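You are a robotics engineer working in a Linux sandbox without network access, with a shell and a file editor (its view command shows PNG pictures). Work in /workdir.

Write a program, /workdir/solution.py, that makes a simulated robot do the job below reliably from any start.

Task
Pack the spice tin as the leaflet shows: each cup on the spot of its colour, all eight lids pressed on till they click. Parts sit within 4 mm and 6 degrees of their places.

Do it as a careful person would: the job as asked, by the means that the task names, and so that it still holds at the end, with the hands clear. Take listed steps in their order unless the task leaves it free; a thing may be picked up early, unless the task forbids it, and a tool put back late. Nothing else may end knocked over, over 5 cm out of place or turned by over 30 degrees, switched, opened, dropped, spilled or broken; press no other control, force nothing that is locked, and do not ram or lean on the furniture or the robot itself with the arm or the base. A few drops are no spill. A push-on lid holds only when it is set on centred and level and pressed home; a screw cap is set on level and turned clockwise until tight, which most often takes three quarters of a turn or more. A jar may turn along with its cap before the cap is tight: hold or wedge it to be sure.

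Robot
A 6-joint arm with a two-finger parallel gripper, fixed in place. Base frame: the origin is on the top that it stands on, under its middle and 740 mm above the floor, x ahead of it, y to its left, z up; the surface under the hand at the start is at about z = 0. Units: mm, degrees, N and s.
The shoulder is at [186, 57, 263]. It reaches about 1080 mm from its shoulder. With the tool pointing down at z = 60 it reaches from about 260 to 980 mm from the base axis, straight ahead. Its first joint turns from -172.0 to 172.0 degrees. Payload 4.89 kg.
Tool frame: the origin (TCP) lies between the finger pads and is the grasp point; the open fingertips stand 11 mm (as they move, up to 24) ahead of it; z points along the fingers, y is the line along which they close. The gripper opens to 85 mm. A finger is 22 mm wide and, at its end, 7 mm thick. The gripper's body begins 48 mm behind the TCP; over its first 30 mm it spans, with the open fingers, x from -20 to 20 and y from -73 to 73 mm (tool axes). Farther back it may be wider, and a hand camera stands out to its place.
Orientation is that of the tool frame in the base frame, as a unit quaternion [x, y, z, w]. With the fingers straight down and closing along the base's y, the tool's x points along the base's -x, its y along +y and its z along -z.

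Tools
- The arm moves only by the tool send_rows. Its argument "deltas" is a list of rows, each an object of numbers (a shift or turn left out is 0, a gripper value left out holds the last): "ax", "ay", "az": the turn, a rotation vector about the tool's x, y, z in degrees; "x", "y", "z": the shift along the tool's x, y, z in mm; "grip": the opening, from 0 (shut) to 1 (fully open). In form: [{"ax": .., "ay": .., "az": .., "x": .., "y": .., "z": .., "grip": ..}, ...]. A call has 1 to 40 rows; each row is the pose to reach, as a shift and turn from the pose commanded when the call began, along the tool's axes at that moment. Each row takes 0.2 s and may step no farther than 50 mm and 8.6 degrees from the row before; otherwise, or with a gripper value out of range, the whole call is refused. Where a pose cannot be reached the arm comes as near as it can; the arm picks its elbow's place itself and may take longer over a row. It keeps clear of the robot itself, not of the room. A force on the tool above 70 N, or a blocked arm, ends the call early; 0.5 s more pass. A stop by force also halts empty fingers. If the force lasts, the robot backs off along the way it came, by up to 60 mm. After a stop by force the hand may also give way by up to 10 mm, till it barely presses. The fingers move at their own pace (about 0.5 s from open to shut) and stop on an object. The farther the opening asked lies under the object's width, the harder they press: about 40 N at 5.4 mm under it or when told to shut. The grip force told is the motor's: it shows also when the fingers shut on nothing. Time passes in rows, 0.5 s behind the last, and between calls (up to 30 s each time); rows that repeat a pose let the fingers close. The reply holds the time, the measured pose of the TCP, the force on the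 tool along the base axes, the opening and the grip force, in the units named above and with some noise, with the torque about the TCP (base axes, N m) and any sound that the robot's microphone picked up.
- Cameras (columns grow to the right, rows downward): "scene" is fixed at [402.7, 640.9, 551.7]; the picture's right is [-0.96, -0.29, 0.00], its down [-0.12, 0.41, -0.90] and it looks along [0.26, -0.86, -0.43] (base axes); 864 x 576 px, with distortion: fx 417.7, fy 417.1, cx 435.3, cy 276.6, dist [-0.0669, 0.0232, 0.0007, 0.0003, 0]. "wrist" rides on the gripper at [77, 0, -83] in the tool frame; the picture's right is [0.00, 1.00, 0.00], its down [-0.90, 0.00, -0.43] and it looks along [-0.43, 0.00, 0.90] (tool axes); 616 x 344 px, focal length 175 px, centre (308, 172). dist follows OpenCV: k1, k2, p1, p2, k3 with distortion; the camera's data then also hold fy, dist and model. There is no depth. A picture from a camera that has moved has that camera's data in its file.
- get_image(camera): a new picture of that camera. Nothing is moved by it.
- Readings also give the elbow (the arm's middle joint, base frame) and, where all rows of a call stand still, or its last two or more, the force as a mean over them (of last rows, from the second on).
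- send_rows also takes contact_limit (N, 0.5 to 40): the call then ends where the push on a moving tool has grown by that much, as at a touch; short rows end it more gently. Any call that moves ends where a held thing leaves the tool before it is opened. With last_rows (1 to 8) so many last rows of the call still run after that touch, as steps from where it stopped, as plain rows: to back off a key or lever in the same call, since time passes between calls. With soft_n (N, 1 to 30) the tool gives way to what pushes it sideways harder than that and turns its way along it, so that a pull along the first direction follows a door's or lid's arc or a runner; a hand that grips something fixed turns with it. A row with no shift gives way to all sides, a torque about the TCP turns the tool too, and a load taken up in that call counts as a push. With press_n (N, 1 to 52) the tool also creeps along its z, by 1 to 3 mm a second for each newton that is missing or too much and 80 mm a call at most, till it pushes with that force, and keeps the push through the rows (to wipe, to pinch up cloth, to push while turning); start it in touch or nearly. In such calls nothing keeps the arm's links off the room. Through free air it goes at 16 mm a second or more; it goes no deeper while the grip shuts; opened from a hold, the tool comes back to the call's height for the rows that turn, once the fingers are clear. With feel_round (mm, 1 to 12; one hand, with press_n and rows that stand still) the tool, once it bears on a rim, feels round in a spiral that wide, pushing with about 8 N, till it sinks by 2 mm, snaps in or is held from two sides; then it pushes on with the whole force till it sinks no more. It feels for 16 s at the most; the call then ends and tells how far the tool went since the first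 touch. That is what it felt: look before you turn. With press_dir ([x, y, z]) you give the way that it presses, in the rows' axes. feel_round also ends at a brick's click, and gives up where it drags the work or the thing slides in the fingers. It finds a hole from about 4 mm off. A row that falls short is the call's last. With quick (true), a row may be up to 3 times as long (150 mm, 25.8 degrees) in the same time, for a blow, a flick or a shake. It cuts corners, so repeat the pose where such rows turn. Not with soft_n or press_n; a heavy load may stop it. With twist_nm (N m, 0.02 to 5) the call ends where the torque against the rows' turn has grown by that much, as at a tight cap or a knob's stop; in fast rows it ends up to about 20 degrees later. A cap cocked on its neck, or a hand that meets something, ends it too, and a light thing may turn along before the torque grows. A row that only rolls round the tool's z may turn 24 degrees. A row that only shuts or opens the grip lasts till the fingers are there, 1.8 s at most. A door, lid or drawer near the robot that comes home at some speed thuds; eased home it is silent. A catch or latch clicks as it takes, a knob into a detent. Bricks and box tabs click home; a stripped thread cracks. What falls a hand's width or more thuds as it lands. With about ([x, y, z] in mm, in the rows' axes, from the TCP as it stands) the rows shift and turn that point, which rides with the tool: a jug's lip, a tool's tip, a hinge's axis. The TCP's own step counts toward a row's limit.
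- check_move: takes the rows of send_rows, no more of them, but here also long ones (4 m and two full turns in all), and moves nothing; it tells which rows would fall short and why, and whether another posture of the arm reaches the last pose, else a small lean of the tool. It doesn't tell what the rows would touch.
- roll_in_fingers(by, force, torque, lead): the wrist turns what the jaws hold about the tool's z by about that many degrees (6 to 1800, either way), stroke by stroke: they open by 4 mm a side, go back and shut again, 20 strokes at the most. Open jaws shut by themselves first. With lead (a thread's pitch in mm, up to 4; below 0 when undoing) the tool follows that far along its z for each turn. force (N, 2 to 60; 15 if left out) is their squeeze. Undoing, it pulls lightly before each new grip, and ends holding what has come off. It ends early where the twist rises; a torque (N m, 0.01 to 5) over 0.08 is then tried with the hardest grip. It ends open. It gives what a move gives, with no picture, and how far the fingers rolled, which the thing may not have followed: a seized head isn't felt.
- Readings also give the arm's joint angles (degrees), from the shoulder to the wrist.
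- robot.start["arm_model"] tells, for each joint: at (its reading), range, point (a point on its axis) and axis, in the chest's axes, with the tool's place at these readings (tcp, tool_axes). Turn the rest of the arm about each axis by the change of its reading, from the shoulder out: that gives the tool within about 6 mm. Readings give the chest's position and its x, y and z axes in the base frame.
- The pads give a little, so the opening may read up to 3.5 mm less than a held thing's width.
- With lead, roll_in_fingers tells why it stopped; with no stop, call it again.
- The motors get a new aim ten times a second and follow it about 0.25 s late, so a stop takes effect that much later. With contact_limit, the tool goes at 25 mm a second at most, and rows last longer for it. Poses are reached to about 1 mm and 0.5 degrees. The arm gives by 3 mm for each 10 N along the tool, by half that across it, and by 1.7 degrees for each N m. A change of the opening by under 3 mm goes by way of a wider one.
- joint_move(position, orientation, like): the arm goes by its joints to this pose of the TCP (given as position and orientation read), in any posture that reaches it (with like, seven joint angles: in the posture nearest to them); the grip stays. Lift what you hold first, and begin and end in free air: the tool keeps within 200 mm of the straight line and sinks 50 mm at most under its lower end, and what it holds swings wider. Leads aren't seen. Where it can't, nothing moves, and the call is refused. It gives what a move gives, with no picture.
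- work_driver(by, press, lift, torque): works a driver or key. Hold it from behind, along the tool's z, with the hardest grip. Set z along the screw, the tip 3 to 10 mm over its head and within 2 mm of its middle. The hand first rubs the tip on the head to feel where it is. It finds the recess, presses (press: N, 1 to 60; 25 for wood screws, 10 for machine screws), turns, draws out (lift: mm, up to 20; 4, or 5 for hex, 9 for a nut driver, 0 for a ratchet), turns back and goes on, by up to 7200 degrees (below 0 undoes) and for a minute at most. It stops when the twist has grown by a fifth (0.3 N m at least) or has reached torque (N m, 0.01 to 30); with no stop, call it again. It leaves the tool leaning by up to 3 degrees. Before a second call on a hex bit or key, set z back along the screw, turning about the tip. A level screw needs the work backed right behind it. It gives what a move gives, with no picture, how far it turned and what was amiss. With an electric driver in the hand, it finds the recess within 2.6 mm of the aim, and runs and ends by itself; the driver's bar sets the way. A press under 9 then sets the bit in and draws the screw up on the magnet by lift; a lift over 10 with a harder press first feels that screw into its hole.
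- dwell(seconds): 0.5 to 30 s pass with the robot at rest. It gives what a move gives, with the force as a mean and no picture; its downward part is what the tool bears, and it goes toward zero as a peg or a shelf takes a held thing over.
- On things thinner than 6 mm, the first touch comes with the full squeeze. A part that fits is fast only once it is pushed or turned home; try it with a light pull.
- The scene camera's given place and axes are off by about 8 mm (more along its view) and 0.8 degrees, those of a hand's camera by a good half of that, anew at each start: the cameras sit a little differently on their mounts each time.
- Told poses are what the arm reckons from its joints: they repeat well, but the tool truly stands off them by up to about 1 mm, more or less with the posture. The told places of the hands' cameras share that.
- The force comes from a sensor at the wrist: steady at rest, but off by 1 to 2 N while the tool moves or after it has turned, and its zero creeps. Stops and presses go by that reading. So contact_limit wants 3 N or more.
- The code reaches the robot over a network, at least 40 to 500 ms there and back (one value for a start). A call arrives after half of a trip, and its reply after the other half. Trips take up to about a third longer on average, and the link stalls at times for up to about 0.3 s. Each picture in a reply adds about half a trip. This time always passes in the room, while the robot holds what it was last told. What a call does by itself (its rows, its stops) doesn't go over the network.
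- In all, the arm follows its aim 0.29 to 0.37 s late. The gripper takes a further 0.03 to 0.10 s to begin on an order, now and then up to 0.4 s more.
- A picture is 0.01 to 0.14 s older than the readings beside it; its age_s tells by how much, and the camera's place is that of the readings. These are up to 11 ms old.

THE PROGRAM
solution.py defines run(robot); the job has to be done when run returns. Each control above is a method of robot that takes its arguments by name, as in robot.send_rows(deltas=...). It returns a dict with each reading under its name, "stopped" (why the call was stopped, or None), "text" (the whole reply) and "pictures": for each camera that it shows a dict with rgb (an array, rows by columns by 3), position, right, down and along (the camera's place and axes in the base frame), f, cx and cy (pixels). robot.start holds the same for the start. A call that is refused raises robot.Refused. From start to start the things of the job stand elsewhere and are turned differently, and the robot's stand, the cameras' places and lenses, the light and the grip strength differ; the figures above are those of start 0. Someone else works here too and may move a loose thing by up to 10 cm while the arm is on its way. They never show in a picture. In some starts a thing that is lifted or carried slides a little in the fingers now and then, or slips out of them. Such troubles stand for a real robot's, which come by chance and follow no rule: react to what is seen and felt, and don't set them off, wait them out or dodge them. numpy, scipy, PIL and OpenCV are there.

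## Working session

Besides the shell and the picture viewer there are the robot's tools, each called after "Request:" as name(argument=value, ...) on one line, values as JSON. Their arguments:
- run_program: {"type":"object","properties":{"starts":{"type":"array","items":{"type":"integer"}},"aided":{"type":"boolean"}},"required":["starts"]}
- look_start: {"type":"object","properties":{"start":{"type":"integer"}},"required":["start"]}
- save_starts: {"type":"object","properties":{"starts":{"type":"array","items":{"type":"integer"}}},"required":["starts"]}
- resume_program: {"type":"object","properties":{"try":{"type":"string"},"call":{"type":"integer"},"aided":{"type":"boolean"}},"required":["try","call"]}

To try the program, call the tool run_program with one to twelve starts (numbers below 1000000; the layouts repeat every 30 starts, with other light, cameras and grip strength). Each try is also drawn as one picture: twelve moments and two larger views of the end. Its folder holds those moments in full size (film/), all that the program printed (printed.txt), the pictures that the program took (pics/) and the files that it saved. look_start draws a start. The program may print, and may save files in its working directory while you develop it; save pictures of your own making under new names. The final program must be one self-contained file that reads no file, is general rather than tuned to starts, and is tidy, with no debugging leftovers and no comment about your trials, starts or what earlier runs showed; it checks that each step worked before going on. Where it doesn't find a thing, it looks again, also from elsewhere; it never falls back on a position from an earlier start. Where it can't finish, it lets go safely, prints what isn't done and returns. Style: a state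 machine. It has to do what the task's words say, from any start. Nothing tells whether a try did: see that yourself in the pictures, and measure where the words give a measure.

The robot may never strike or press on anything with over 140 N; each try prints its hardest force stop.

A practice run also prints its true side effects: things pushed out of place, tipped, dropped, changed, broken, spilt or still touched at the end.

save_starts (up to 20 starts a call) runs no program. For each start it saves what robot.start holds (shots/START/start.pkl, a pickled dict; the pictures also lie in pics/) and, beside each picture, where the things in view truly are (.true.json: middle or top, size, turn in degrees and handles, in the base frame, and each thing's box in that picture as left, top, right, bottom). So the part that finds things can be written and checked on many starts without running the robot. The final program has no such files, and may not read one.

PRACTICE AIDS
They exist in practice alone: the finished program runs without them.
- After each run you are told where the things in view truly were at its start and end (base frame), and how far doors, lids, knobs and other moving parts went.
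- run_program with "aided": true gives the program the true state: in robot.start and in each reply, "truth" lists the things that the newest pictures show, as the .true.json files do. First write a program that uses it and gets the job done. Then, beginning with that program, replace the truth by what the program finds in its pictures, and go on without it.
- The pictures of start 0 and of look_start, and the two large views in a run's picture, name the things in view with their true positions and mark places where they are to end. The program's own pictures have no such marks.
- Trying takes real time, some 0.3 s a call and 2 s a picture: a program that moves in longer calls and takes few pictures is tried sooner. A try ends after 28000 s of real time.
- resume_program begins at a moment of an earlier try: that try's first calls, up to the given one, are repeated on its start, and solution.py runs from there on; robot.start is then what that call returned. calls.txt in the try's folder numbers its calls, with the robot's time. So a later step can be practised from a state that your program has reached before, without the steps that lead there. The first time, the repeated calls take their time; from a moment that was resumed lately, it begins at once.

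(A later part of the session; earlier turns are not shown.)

```bash
cd /workdir; ls; ls dev runs; cat dev/build.sh; cat dev/p1_shapes.py dev/p2_vision.py
```

```text
dev
m.png
pics
runs
shots
solution.py
start0
summ.py
dev:
all.py
base.py
build.sh
cal1.pkl
cal10.pkl
cal2.pkl
cal4.pkl
cal5.pkl
cal6.pkl
cal7.pkl
cal8.pkl
corr0.npy
det.pkl
geo.py
load.py
mont.py
p1_shapes.py
p2_vision.py
p3_find.py
p4_arm.py
p5_job.py
t1.py
t2.py
t3.py
t4.py
t5.py
t6.py
t7.py
tail.py
vis0.py

runs:
003_start0
004_start0
005_start0
006_start0
007_start1
007_start10
007_start2
007_start4
007_start5
007_start6
007_start7
007_start8
#!/bin/bash
cd /workdir; cat dev/p[0-9]_*.py > solution.py
if [ "$1" != final ]; then cat dev/tail.py >> solution.py; fi
python3 -c "import ast;ast.parse(open('solution.py').read())"
"""Pack the spice tin as its leaflet shows.

The hand's camera finds the parts by their round edges. The job runs as a state machine: each part
is located, grasped, carried, lined up, seated, let go and then checked in a new picture.
Units are mm, degrees and N; places are in the robot's base frame.
"""
import itertools
import math
from dataclasses import dataclass, field, replace

import cv2
import numpy as np
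from scipy.ndimage import gaussian_filter1d, maximum_filter
from scipy.optimize import least_squares, linear_sum_assignment
from scipy.spatial import ConvexHull
from scipy.spatial.transform import Rotation

UP = np.array([0.0, 0.0, 1.0])
LEAFLET_ORDER = ("white", "green", "red", "yellow", "orange", "blue", "black")


# ---------------------------------------------------------------------------------------------
# Shapes
# ---------------------------------------------------------------------------------------------

@dataclass(frozen=True)
class Ring:
    """A round edge of a part, placed from the part's reference point."""
    radius: float
    height: float
    look: str  # "line": thin and bright; "step": any change of colour; "pale": paler inside
    offset: tuple = (0.0, 0.0)
    count: int = 64


@dataclass(frozen=True)
class Kind:
    """A kind of loose part. Its reference point is the middle of its top."""
    name: str
    rings: tuple
    height: float
    radius: float
    columns: tuple  # (radius, depth under the top) of the upright cylinders that enclose it
    width: float  # where it is gripped
    reach_down: float  # how far under its top the fingertips go
    seat: float  # height of its top over the tin's floor, when it is home


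CUP = Kind("cup", (Ring(28.1, 0.0, "line"),),
           height=36.4, radius=29.2, columns=((29.2, 0.0),), width=58.0, reach_down=15.0, seat=35.8)
LID = Kind("small lid", (Ring(7.85, 0.0, "step", count=32), Ring(29.4, -14.0, "pale")),
           height=20.0, radius=29.5, columns=((8.0, 0.0), (29.5, 14.0)), width=15.5, reach_down=12.0,
           seat=51.0)
COVER = Kind("large lid",
             (Ring(14.7, 0.0, "step", count=32), Ring(77.55, -20.8, "step"), Ring(98.75, -20.8, "step")),
             height=35.5, radius=102.0, columns=((15.0, 0.0), (102.0, 20.5)), width=30.0, reach_down=15.0,
             seat=81.0)

# The tin's reference point is the middle of its floor. Spot 0 is the middle one.
TIN_RIM = Ring(95.9, 55.5, "line", count=120)
TIN_RADIUS, TIN_INNER_RADIUS, TIN_FLOOR = 98.0, 94.5, 4.7
SPOT_PITCH, SPOT_RADIUS, WELL_DEPTH = 62.3, 21.75, 6.0
SPOTS = tuple(Ring(SPOT_RADIUS, 0.0, "step", offset, 40) for offset in [(0.0, 0.0)] + [
    (SPOT_PITCH * math.cos(k * math.pi / 3), SPOT_PITCH * math.sin(k * math.pi / 3)) for k in range(6)])
CUP_FOOT_RADIUS = 24.5

FULL_OPENING = 85.0


def turn_z(degrees):
    return Rotation.from_euler("z", degrees, degrees=True).as_matrix()


def turn_by(vector):
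    return Rotation.from_rotvec(vector, degrees=True).as_matrix()


def circle(centre, radius, count=24):
    angles = np.arange(count) * (2 * math.pi / count)
    return np.asarray(centre) + radius * np.c_[np.cos(angles), np.sin(angles), np.zeros(count)]


def flat_distance(a, b):
    return math.hypot(a[0] - b[0], a[1] - b[1])


@dataclass(frozen=True)
class Pose:
    point: np.ndarray
    axes: np.ndarray = field(default_factory=lambda: np.eye(3))

    def outward(self, local):
        return self.point + np.asarray(local) @ self.axes.T

    def inward(self, points):
        return (np.asarray(points) - self.point) @ self.axes

    def compose(self, inner):
        """The pose that `inner`, given in this pose's frame, has outside it."""
        return Pose(self.outward(inner.point), self.axes @ inner.axes)

    def relative(self, other):
        """The pose that `other` has in this pose's frame."""
        return Pose(self.inward(other.point), self.axes.T @ other.axes)

    def nudged(self, change):
        """Shifted by change[:3] and turned about its point by change[3:]."""
        return Pose(self.point + change[:3], turn_by(change[3:]) @ self.axes)

    def raised(self, rise):
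        return Pose(self.point + rise * UP, self.axes)

    @property
    def tilt(self):
        return math.degrees(math.acos(min(1.0, self.axes[2, 2])))


def fingertip(opening):
    """How far the fingertips stand ahead of the TCP; the fingers swing on links 57.5 mm long."""
    return math.sqrt(57.5 ** 2 - (opening / 2 - 5.5) ** 2) - 33.0


def finger_boxes(opening):
    """Boxes (x range, y range, z range; tool frame) that enclose the fingers and the palm."""
    half, tip = opening / 2, fingertip(opening)
    side = [((-11, 11), (half, half + 8), (tip - 38, tip)),
            ((-8, 8), (half, half + 14), (tip - 38, tip - 18)),
            ((-13, 13), (half, half + 22), (tip - 52, tip - 39)),
            ((-15, 15), (half + 2, half + 34), (tip - 85, tip - 49))]
    other = [(x, (-y[1], -y[0]), z) for x, y, z in side]
    return side + other + [((-20, 20), (-38, 38), (-90, -56)), ((-38, 38), (-38, 38), (-130, -72))]


# ---------------------------------------------------------------------------------------------
# Pictures and round edges
# ---------------------------------------------------------------------------------------------

class Picture:
    """A picture of the hand's camera, with a mask of the pixels that show the room."""

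    def __init__(self, data, mount, tool, opening):
        self.rgb = np.asarray(data["rgb"], np.float32)[..., :3]
        self.f = float(data["f"])
        self.middle = np.array([data["cx"], data["cy"]], float) - 0.5
        self.told = Pose(np.array(data["position"], float), np.c_[data["right"], data["down"], data["along"]])
        self.tool = tool
        self.remount(mount)
        self.clear = np.zeros(self.rgb.shape[:2], np.uint8)
        self.clear[2:-2, 2:-2] = 1
        for box in finger_boxes(opening):
            self.hide(tool.outward(list(itertools.product(*box))))

    def remount(self, mount):
        """Correct the told camera pose by a shift and a turn along the camera's own axes."""
        self.camera = Pose(self.told.outward(mount[:3]), self.told.axes @ turn_by(mount[3:]))

    def project(self, points):
        seen = self.camera.inward(points)
        return self.middle + self.f * seen[..., :2] / np.maximum(seen[..., 2:], 1.0)

    def outline(self, points):
        """The mask of the convex hull of these points."""
        mask = np.zeros_like(self.clear)
        corners = np.clip(self.project(points), -4000, 4000).round().astype(np.int32)
        cv2.fillConvexPoly(mask, cv2.convexHull(corners), 1)
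        return mask

    def hide(self, points):
        self.clear = self.clear & (1 - cv2.dilate(self.outline(points), np.ones((3, 3), np.uint8)))

    def masked(self, hidden=(), within=None):
        """A copy in which solids (each a set of points) are hidden, and all outside `within`."""
        twin = object.__new__(Picture)
        twin.__dict__.update(self.__dict__)
        for solid in hidden:
            twin.hide(solid)
        if within is not None:
            twin.clear = twin.clear & cv2.erode(self.outline(within), np.ones((5, 5), np.uint8))
        return twin

    def sample(self, pixels):
        """Colours at an array (rows, columns, 2) of pixels."""
        return cv2.remap(self.rgb, pixels.astype(np.float32), None, cv2.INTER_CUBIC,
                         borderMode=cv2.BORDER_REPLICATE)

    def shows(self, pixels):
        rows, columns = self.clear.shape
        index = np.clip(np.rint(pixels), 0, (columns - 1, rows - 1)).astype(int)
        return self.clear[index[..., 1], index[..., 0]] > 0

    def colour(self, points):
        """The median colour at those points that are in view, or None if they are few."""
        pixels = self.project(points)
        pixels = pixels[self.shows(pixels)]
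        return np.median(self.sample(pixels[None])[0], axis=0) if len(pixels) >= 0.3 * len(points) else None

    def grain(self, point):
        """The size of a pixel at this point."""
        return max(self.camera.inward(point)[2], 1.0) / self.f


def ring_points(rings):
    """Points on the rings and their outward directions (part frame), and the ring of each."""
    outward = np.vstack([circle((0, 0, 0), 1.0, ring.count) for ring in rings])
    owner = np.repeat(np.arange(len(rings)), [ring.count for ring in rings])
    centres = np.array([(*ring.offset, ring.height) for ring in rings])[owner]
    return centres + outward * np.array([ring.radius for ring in rings])[owner, None], outward, owner


def edge_strength(profiles, look, pitch):
    """How much each place along colour profiles (running outward) looks like the edge."""
    if look == "line":
        pale = (profiles.min(axis=2) + profiles.mean(axis=2)) / 2
        return -gaussian_filter1d(pale, 1.0 / pitch, axis=1, order=2, mode="nearest") / pitch ** 2
    slope = gaussian_filter1d(profiles, 0.7 / pitch, axis=1, order=1, mode="nearest") / pitch
    if look == "pale":
        return -2.0 * slope[..., 2]
    return np.linalg.norm(slope, axis=2)


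@dataclass
class Edges:
    """Edge pixels found beside a part's rings, with the ring points that they belong to."""
    local: np.ndarray
    pixels: np.ndarray
    normals: np.ndarray
    owner: np.ndarray
    in_view: np.ndarray  # for each ring, how many of its points could be looked at

    def misses(self, picture, pose):
        return np.sum((picture.project(pose.outward(self.local)) - self.pixels) * self.normals, axis=1)


def find_edges(picture, rings, pose, reach):
    """Look across each ring, up to `reach` pixels either way, for its edge."""
    pitch, weakest = 0.25, 5.0
    local, outward, owner = ring_points(rings)
    pixels = picture.project(pose.outward(local))
    along = picture.project(pose.outward(local + 0.1 * np.cross(UP, outward))) - pixels
    normals = np.c_[along[:, 1], -along[:, 0]] / (np.linalg.norm(along, axis=1)[:, None] + 1e-9)
    normals *= np.sign(np.sum(normals * (picture.project(pose.outward(local + outward)) - pixels), axis=1))[:, None]
    steps = np.arange(-reach - 3, reach + 3.01, pitch)
    lines = pixels[:, None] + normals[:, None] * steps[:, None]
    in_view = picture.shows(lines[:, np.abs(steps) <= 2]).all(axis=1)
    profiles = picture.sample(lines)
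    strength = np.zeros(lines.shape[:2])
    for k, ring in enumerate(rings):
        strength[owner == k] = edge_strength(profiles[owner == k], ring.look, pitch)
    peaks = (strength >= np.roll(strength, 1, 1)) & (strength > np.roll(strength, -1, 1)) & (strength > weakest)
    peaks &= (np.abs(steps) <= reach) & picture.shows(lines)
    best = np.argmax(peaks * np.sqrt(np.abs(strength)) * np.exp(-0.5 * (steps / reach) ** 2), axis=1)
    rows = np.flatnonzero(in_view & peaks.any(axis=1))
    before, at, after = (strength[rows, best[rows] + k] for k in (-1, 0, 1))
    shift = steps[best[rows]] + pitch * 0.5 * (before - after) / np.minimum(before - 2 * at + after, -1e-6)
    return Edges(local[rows], pixels[rows] + normals[rows] * shift[:, None], normals[rows], owner[rows],
                 np.bincount(owner[in_view], minlength=len(rings)))


@dataclass
class Fit:
    pose: Pose
    support: np.ndarray  # for each ring, the share of its points in view that lie on an edge
    in_view: np.ndarray  # for each ring, the share of its points that are in view


def fit_rings(picture, rings, guess, slack, reaches=(4.0, 2.5, 1.5)):
    """The pose near `guess` that puts the rings on their edges.

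    `slack` tells how far the pose may be from the guess: three shifts and three turns.
    """
    slack = np.maximum(np.asarray(slack, float), 1e-4)
    change = np.zeros(6)
    for reach in reaches:
        edges = find_edges(picture, rings, guess.nudged(change), reach)
        if len(edges.local) < 8:
            break
        for softness in (reach / 2, reach / 4, 0.35):
            misses = edges.misses(picture, guess.nudged(change))
            slopes = np.column_stack([edges.misses(picture, guess.nudged(change + 0.01 * unit)) - misses
                                      for unit in np.eye(6)]) / 0.01
            weighted = slopes.T / (1 + (misses / softness) ** 2)
            change -= np.linalg.solve(weighted @ slopes + np.diag(slack ** -2), weighted @ misses + change / slack ** 2)
    pose = guess.nudged(change)
    edges = find_edges(picture, rings, pose, 3.0)
    hits = np.bincount(edges.owner[np.abs(edges.misses(picture, pose)) < 0.9], minlength=len(rings))
    return Fit(pose, hits / np.maximum(edges.in_view, 6), edges.in_view / [ring.count for ring in rings])


def search_rings(picture, rings, centre, span, least=0.25, most=12):
    """Places within `span` of `centre`, at its height, where level rings are outlined; best first."""
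    cell = float(np.clip(0.8 * (picture.camera.point[2] - centre[2]) / picture.f, 0.8, 1.6))
    inner = int(span / cell)
    total = 0.0
    for ring in rings:
        band = max(1.2 * cell, 0.025 * ring.radius) + (0.8 if ring.look == "line" else 0.0)
        pad = int((ring.radius + band) / cell) + 2
        line = np.arange(-inner - pad, inner + pad + 1) * cell
        x, y = np.meshgrid(line, line)
        pixels = picture.project(np.dstack([x, y, np.full_like(x, ring.height)]) + centre)
        plan = cv2.GaussianBlur(picture.sample(pixels), (0, 0), 0.8)
        seen = picture.shows(pixels).astype(np.float32)
        gx, gy = (cv2.Sobel(plan, cv2.CV_32F, *order, scale=1 / 8) for order in ((1, 0), (0, 1)))
        cosine, sine = (gx * gx - gy * gy).sum(axis=2), 2 * (gx * gy).sum(axis=2)
        gain = seen / ((gx * gx + gy * gy).sum(axis=2) + (12.0 if ring.look == "pale" else 60.0))
        x, y = np.meshgrid(*[np.arange(-pad, pad + 1) * cell] * 2)
        hoop = (np.abs(np.hypot(x, y) - ring.radius) <= band).astype(np.float32)
        hoop /= hoop.sum()
        angle = 2 * np.arctan2(y, x).astype(np.float32)
        score = (cv2.filter2D(cosine * gain, -1, hoop * np.cos(angle))
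                 + cv2.filter2D(sine * gain, -1, hoop * np.sin(angle)))
        total = total + (score / np.maximum(cv2.filter2D(seen, -1, hoop), 0.6))[pad:-pad, pad:-pad] / len(rings)
    rows, columns = np.nonzero((total == maximum_filter(total, int(16 / cell))) & (total > least))
    order = np.argsort(-total[rows, columns])[:most]
    return [centre + cell * np.array([columns[k] - inner, rows[k] - inner, 0.0]) for k in order]
```

```bash
cd /workdir; cat dev/p3_find.py dev/p4_arm.py
```

```text
# ---------------------------------------------------------------------------------------------
# Colours
# ---------------------------------------------------------------------------------------------

# Shades (log red/green, log green/blue, log brightness) against the tin's white spot, in the
# leaflet's order: of the spots, of the cups' walls and of the spices in them.
SPOT_SHADES = np.array([(0.0, 0.0, 0.0), (-0.42, 0.17, -0.7), (0.63, -0.1, -0.8), (0.15, 0.78, -0.6),
                        (0.54, 0.38, -0.75), (-0.4, -0.5, -0.85), (-0.12, -0.14, -1.1)])
WALL_SHADES = np.array([(0.0, 0.0, -0.6), (-0.2, 0.32, -1.15), (0.76, 0.11, -1.25), (0.14, 0.63, -1.05),
                        (0.46, 0.41, -1.15), (-0.18, -0.33, -1.15), (0.06, 0.07, -1.5)])
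SPICE_SHADES = np.array([(0.0, 0.0, 0.0), (-0.19, 0.4, -0.65), (0.76, -0.05, -0.85), (0.3, 0.86, -0.5),
                         (0.2, 0.27, -0.65), (0.09, 0.15, -0.65), (-0.04, -0.14, -1.15)])


def shade(colour):
    red, green, blue = np.log(np.maximum(colour, 0.0) + 8.0)
    return np.array([red - green, green - blue, (red + green + blue) / 3])


def shade_costs(colour, white, shades):
    """How far a colour is from each of the shades. Brightness counts for little."""
    return np.linalg.norm((shade(colour) - white - shades) * (1.0, 1.0, 0.3), axis=1)


def disc(centre, radius):
    return np.vstack([circle(centre, radius * share, 12) for share in (0.3, 0.65, 1.0)])


def cup_colour_costs(picture, rim, white):
    """How far a cup is from each colour, by its spice and by the wall that faces the camera."""
    spice = picture.colour(disc(rim - 2 * UP, 14.0))
    if spice is None:
        return None
    costs = shade_costs(spice, white, SPICE_SHADES)
    toward = picture.camera.point - rim
    angle, depth = np.meshgrid(math.atan2(toward[1], toward[0]) + np.linspace(-0.7, 0.7, 9), np.linspace(8, 24, 5))
    radius = 28.0 - 0.1 * depth
    wall = picture.masked([circle(rim, CUP.radius + 1)]).colour(
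        rim + np.dstack([radius * np.cos(angle), radius * np.sin(angle), -depth]).reshape(-1, 3))
    if wall is not None:
        by_wall = shade_costs(wall, white, WALL_SHADES)
        costs = costs + 0.25 * (by_wall - by_wall.min())
    return costs


def name_spots(pictures, tin):
    """The white spot's shade, and the number of the spot of each colour."""
    seen = [[floor_view(picture, tin).colour(disc(spot_place(tin, spot), 16.0)) for picture in pictures]
            for spot in range(len(SPOTS))]
    colours = [np.median([colour for colour in row if colour is not None], axis=0) for row in seen]
    white = shade(max(colours, key=np.min))
    spots, names = linear_sum_assignment([shade_costs(colour, white, SPOT_SHADES) for colour in colours])
    return white, {LEAFLET_ORDER[name]: int(spot) for spot, name in zip(spots, names)}


# ---------------------------------------------------------------------------------------------
# Finding the tin and the parts
# ---------------------------------------------------------------------------------------------

def solid(kind, pose):
    """Points whose hull holds the part."""
    if kind is CUP:
        return pose.outward(np.vstack([circle((0, 0, 0), CUP.radius), circle((0, 0, -CUP.height), CUP_FOOT_RADIUS)]))
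    radius, depth = kind.columns[0][0], kind.columns[1][1]
    return pose.outward(np.vstack([circle((0, 0, 0), radius), circle((0, 0, -depth), radius)]))


def tin_solid(tin):
    return np.vstack([circle(tin.point + height * UP, TIN_RADIUS, 48) for height in (-TIN_FLOOR, TIN_RIM.height)])


def spot_place(tin, spot, height=0.0):
    return tin.outward((*SPOTS[spot].offset, height))


def floor_view(picture, tin, solids=()):
    """The picture, masked so that only the tin's free floor shows."""
    return picture.masked(solids, within=circle(tin.point + TIN_RIM.height * UP, TIN_INNER_RADIUS, 48))


def find_rims(picture, near, span, lift=0.1):
    """Places for the middle of the tin's floor, from its rim; `lift` is how unsure its height is."""
    fits = [fit_rings(picture, (TIN_RIM,), Pose(place), (9, 9, lift, 0, 0, 0), (6.0, 3.0, 1.5))
            for place in search_rings(picture, (TIN_RIM,), near, span, least=0.12, most=4)]
    return [fit.pose.point for fit in sorted(fits, key=lambda fit: -fit.support[0])
            if fit.support[0] > 0.7 and fit.in_view[0] > 0.4]


def wheel_turn(picture, middle, with_cups):
    """The turn of the six outer places, but for sixths of a circle; None if too few are seen."""
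    places = search_rings(floor_view(picture, Pose(middle)), SPOTS[:1], middle, SPOT_PITCH + 6, most=7)
    if with_cups:
        places += search_rings(picture, CUP.rings, middle + CUP.seat * UP, SPOT_PITCH + 6, least=0.3, most=7)
    angles = np.array([math.atan2(place[1] - middle[1], place[0] - middle[0]) for place in places
                       if abs(flat_distance(place, middle) - SPOT_PITCH) < 5.0])
    wheel = np.exp(6j * angles).sum()
    return math.degrees(np.angle(wheel)) / 6 if abs(wheel) > 2.2 else None


def find_empty_tin(picture, near, span):
    """The pose of a rim with its spots inside, or None."""
    for rise in (0, 6, -6, 12, -12, 18, -18, 26, -26):
        for middle in find_rims(picture, near + rise * UP, span, lift=10.0):
            turn = wheel_turn(picture, middle, with_cups=False)
            if turn is None:
                continue
            fit = fit_rings(floor_view(picture, Pose(middle)), SPOTS, Pose(middle, turn_z(turn)), (3, 3, 3, 0, 0, 5))
            if np.sum((fit.support > 0.6) & (fit.in_view > 0.4)) >= 4:
                return fit.pose
    return None


def calibrate(pictures, tins):
    """Fit the camera's mount and the tin's pose to pictures of the empty tin from several sides.

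    `tins` holds the tin's pose as each picture alone gives it. Returns the mount, the tin's pose
    and the largest median miss of a picture in pixels.
    """
    start = Pose(np.mean([tin.point for tin in tins], axis=0), tins[0].axes)
    slack = np.array([20, 20, 30, 2, 2, 2, 100, 100, 100, 100])

    def tin_of(values):
        return start.nudged(np.r_[values[6:9], 0, 0, values[9]])

    def misses(values, found):
        tin = tin_of(values)
        for picture in pictures:
            picture.remount(values[:6])
        return [np.concatenate([edges.misses(picture, tin) for edges in pair])
                for picture, pair in zip(pictures, found)]

    tins = [Pose(tin.point, start.axes) for tin in tins]
    values, worst = np.zeros(10), math.inf
    for reach, loss, softness in ((3.0, "soft_l1", 2.0), (2.0, "cauchy", 0.5), (1.5, "cauchy", 0.4)):
        found = [(find_edges(floor_view(picture, tin), SPOTS, tin, reach), find_edges(picture, (TIN_RIM,), tin, reach))
                 for picture, tin in zip(pictures, tins)]
        values = least_squares(lambda trial: np.concatenate(misses(trial, found) + [trial / slack]), values,
                               loss=loss, f_scale=softness).x
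        worst = max(np.median(np.abs(miss)) if len(miss) else math.inf for miss in misses(values, found))
        tins = [tin_of(values)] * len(pictures)
    return values[:6], tins[0], worst


def knob_is_dark(picture, kind, pose):
    radius, depth = kind.columns[0][0], kind.columns[1][1]
    top = picture.colour(pose.outward(disc((0, 0, 0), 0.6 * radius)))
    around = picture.colour(pose.outward(circle((0, 0, -depth), radius + 14)))
    return top is not None and around is not None and top.max() < 0.75 * around.max()


def is_part(picture, kind, fit):
    """Whether a fit shows a part of this kind for sure."""
    if kind is CUP:
        return fit.support[0] > 0.77 and fit.in_view[0] > 0.68
    return fit.support.min() > 0.55 and fit.in_view.min() > 0.45 and knob_is_dark(picture, kind, fit.pose)


def find_standing(picture, kind, near, span):
    """The poses of the parts of a kind that stand level, with their tops at the height of `near`."""
    fits = [fit_rings(picture, kind.rings, Pose(place), (3, 3, 0.1, 0, 0, 0), (2.5, 1.5))
            for place in search_rings(picture, kind.rings, near, span, least=0.14, most=4 if kind is COVER else 14)]
    return [fit.pose for fit in fits if is_part(picture, kind, fit)]


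def best_outline(picture, rings, poses_points, poses_axes, costs):
    """Among many poses (points and axes), the number of the one whose rings lie best on edges."""
    local, outward, owner = ring_points([replace(ring, count=max(ring.count * 3 // 4, 32)) for ring in rings])
    centre = poses_points[:, None] + np.einsum("nij,kj->nki", poses_axes, local)
    pixels = picture.project(centre)
    along = picture.project(centre + np.einsum("nij,kj->nki", poses_axes, 0.1 * np.cross(UP, outward))) - pixels
    normals = np.dstack([-along[..., 1], along[..., 0]]) / (np.linalg.norm(along, axis=2)[..., None] + 1e-9)
    normals *= np.sign(np.sum(normals * (pixels - pixels.mean(axis=1, keepdims=True)), axis=2))[..., None]
    inside, on, outside = (picture.sample(pixels + k * normals) for k in (-1.3, 0.0, 1.3))
    evidence = np.zeros(pixels.shape[:2])
    for k, ring in enumerate(rings):
        at = (slice(None), owner == k)
        if ring.look == "line":
            evidence[at] = np.tanh((2 * on[at].min(2) - inside[at].min(2) - outside[at].min(2)) / 50)
        elif ring.look == "pale":
            evidence[at] = np.tanh((inside[at][..., 2] - outside[at][..., 2]) / 12)
        else:
            evidence[at] = np.tanh(np.linalg.norm(inside[at] - outside[at], axis=2) / 40)
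    seen = picture.shows(pixels)
    scores = (evidence * seen).sum(axis=1) / np.maximum(seen.sum(axis=1), 0.35 * len(local))
    return int(np.argmax(scores - costs))


def find_held(picture, kind, hold):
    """A fit of the part between the fingers, which may have slid from `hold` (tool frame)."""
    guess = picture.tool.compose(hold)
    forward, across, down = picture.tool.axes.T
    grid = np.array(list(itertools.product(np.arange(-8, 8.1, 0.8), np.arange(-4, 12.1, 0.8), np.arange(-15, 15.1, 1.5))))
    points = guess.point + grid[:, :1] * forward + grid[:, 1:2] * down
    axes = turn_by(grid[:, 2:] * across) @ guess.axes
    best = best_outline(picture, kind.rings, points, axes, 0.02 * np.linalg.norm(grid / (5, 5, 8), axis=1))
    return fit_rings(picture, kind.rings, Pose(points[best], axes[best]), (1, 1, 1, 1, 1, 1), (2.0, 1.5))


# ---------------------------------------------------------------------------------------------
# The arm
# ---------------------------------------------------------------------------------------------

FINGERS_DOWN = np.diag([-1.0, 1.0, -1.0])
WIDEST_HEADING = 150


def tool_axes(heading, lean=0.0):
    """Fingers down and the camera behind them, seen along `heading`; `lean` swings the fingers ahead."""
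    return turn_z(heading) @ turn_by((0.0, -lean, 0.0)) @ FINGERS_DOWN


def heading_of(axes):
    return math.degrees(math.atan2(-axes[0, 1], axes[1, 1]))


def between(start, goal, share):
    """A pose on the way from start to goal; the heading never passes behind the wrist's limits."""
    first, last = heading_of(start.axes), heading_of(goal.axes)
    slant = turn_z(-first) @ start.axes
    swing = Rotation.from_matrix(turn_z(-last) @ goal.axes @ slant.T).as_rotvec(degrees=True)
    return Pose(start.point + share * (goal.point - start.point),
                turn_z(first + share * (last - first)) @ turn_by(share * swing) @ slant)


class Reach:
    """Tells from the arm's model whether a pose of the tool leaves the elbow a little bent."""

    def __init__(self, start):
        model = start["arm_model"]
        chest = Pose(np.array(start["chest position"], float), np.array(start["chest axes"], float).T)
        base, shoulder, _, elbow, wrist, knuckle, _ = np.array(model["point"], float)
        hinge = np.array(model["axis"][1], float)

        def link(a, b):
            return np.linalg.norm(np.cross(b - a, hinge))

        self.base = chest.outward(base)
        self.aside = float((knuckle - base) @ hinge)
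        self.longest = link(shoulder, elbow) + link(elbow, wrist) - 8.0
        self.wrist = link(wrist, knuckle)
        self.hand = float((np.array(model["tcp"]) - knuckle) @ np.array(model["tool_axes"][2]))

    def allows(self, pose):
        root = pose.point - self.hand * pose.axes[:, 2] - self.base
        radius = math.hypot(root[0], root[1])
        if radius < 1.5 * abs(self.aside):
            return False
        bearing = math.atan2(root[1], root[0]) - math.asin(self.aside / radius)
        hinge = np.array([-math.sin(bearing), math.cos(bearing), 0.0])
        ahead = np.cross(pose.axes[:, 2], hinge)
        wrist = root - self.aside * hinge - self.wrist * ahead / np.linalg.norm(ahead)
        return np.linalg.norm(wrist) <= self.longest


class Arm:
    """Sends the tool along straight lines and keeps track of the pose that it was told to take."""

    def __init__(self, robot):
        self.robot = robot
        self.reply = robot.start
        self.aim = self.pose
        self.mount = np.zeros(6)
        self.clicks = 0

    @property
    def pose(self):
        return Pose(np.array(self.reply["position"], float), Rotation.from_quat(self.reply["orientation"]).as_matrix())

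    @property
    def opening(self):
        return float(np.clip(self.reply["gripper_width"], 0.0, FULL_OPENING))

    def listen(self, reply):
        heard = " ".join(line for line in reply["text"].splitlines() if line.startswith("heard"))
        self.clicks += "snap" in heard or "click" in heard
        return reply

    def look(self):
        reply = self.listen(self.robot.get_image(camera="wrist"))
        return Picture(reply["pictures"]["wrist"], self.mount, self.pose, self.opening)

    def grip(self, opening):
        rows = [{"grip": opening / FULL_OPENING}] * 3
        self.reply = self.listen(self.robot.send_rows(deltas=rows))

    def row(self, pose, opening):
        change = self.aim.relative(pose)
        values = np.r_[change.point, Rotation.from_matrix(change.axes).as_rotvec(degrees=True)]
        row = dict(zip(("x", "y", "z", "ax", "ay", "az"), values.tolist()))
        return row if opening is None else {**row, "grip": opening / FULL_OPENING}

    def move(self, goal, step=40.0, opening=None, touch=None):
        """Go to `goal` in rows of `step` mm, or till the push grows by `touch` N. True if it got there."""
        start = self.aim
        turn = abs(heading_of(goal.axes) - heading_of(start.axes)) + abs(
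            math.degrees(math.acos(np.clip(-goal.axes[2, 2], -1, 1)) - math.acos(np.clip(-start.axes[2, 2], -1, 1))))
        turn = max(turn, math.degrees(Rotation.from_matrix(start.axes.T @ goal.axes).magnitude()))
        count = max(1, math.ceil(np.linalg.norm(goal.point - start.point) / step), math.ceil(turn / 7.5))
        path = [between(start, goal, (k + 1) / count) for k in range(count)] + [goal]
        limits = {} if touch is None else {"contact_limit": touch}
        per_call = 22 if turn > 150 else 40
        for first in range(0, len(path), per_call):
            leg = path[first:first + per_call]
            self.reply = self.listen(self.robot.send_rows(deltas=[self.row(pose, opening) for pose in leg], **limits))
            miss = leg[-1].relative(self.pose)
            if (self.reply["stopped"] or np.linalg.norm(miss.point) > 3.0
                    or math.degrees(Rotation.from_matrix(miss.axes).magnitude()) > 2.0):
                self.aim = self.pose
                return False
            self.aim = leg[-1]
        if touch is None:
            # What is left between the aim and the reading at rest is in part a drift of the aim.
            self.aim = between(self.aim, self.pose, 0.4)
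        return True

    def rise_to(self, height, step=25.0):
        """Go straight up, if the tool is under this height."""
        return self.aim.point[2] > height - 1.0 or self.move(self.aim.raised(height - self.aim.point[2]), step)


# ---------------------------------------------------------------------------------------------
# Room for the hand
# ---------------------------------------------------------------------------------------------

CAMERA_BOX = ((55, 100), (-22, 22), (-105, -62))


def hand_points(opening):
    """Points along the edges of the hand's boxes, in the tool frame."""
    points = []
    for k, box in enumerate(finger_boxes(opening) + [CAMERA_BOX]):
        pitch = 3.0 if k % 4 == 0 and k < 8 else 9.0
        for axis in range(3):
            sides = list(box)
            sides[axis] = np.linspace(*box[axis], math.ceil((box[axis][1] - box[axis][0]) / pitch) + 1)
            points.extend(itertools.product(*sides))
    return np.unique(np.array(points, float), axis=0)


class Room:
    """What stands in the hand's way: upright cylinders, the tin's wall and the ground round the work."""

    def __init__(self, columns, tin, ground, board):
        self.columns = np.array(columns, float).reshape(-1, 4)  # x, y, radius, top
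        self.tin, self.ground, self.board = tin, ground, board

    def clearance(self, points):
        """The least gap between these points and the room, as they come down from above."""
        flat, height = points[:, :2], points[:, 2]
        wall = np.abs(np.linalg.norm(flat - self.tin.point[:2], axis=1) - (TIN_RADIUS + TIN_INNER_RADIUS) / 2)
        gaps = [np.maximum(wall - (TIN_RADIUS - TIN_INNER_RADIUS) / 2, height - self.tin.point[2] - TIN_RIM.height)]
        # The leaflet and other things may stand beyond the ground that the parts cover.
        beyond = (flat @ self.ground[:, :2].T + self.ground[:, 2]).max(axis=1)
        gaps.append(45.0 + 0.4 * (height - self.board) - beyond)
        beside = np.linalg.norm(flat[:, None] - self.columns[:, :2], axis=2) - self.columns[:, 2]
        gaps.append(np.maximum(beside, height[:, None] - self.columns[:, 3]).ravel())
        return float(np.concatenate(gaps).min())


def make_hold(kind, lean, offset):
    """The pose of a level part in the frame of a tool that grips it, leaning, `offset` ahead of its middle."""
    axes = tool_axes(0.0, lean)
    corner = 11.0 * math.sin(math.radians(lean))
    depth = kind.reach_down - (0.0 if kind is CUP else corner)
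    along = depth / math.cos(math.radians(lean)) - fingertip(kind.width)
    return Pose(np.array([offset, 0.0, 0.0]) + along * axes[:, 2], axes).relative(Pose(np.zeros(3)))


def tool_pose(hold, point, heading):
    """The pose of the tool that puts the held part level, with its top at `point`."""
    axes = turn_z(heading - heading_of(hold.axes.T)) @ hold.axes.T
    return Pose(point - axes @ hold.point, axes)
```

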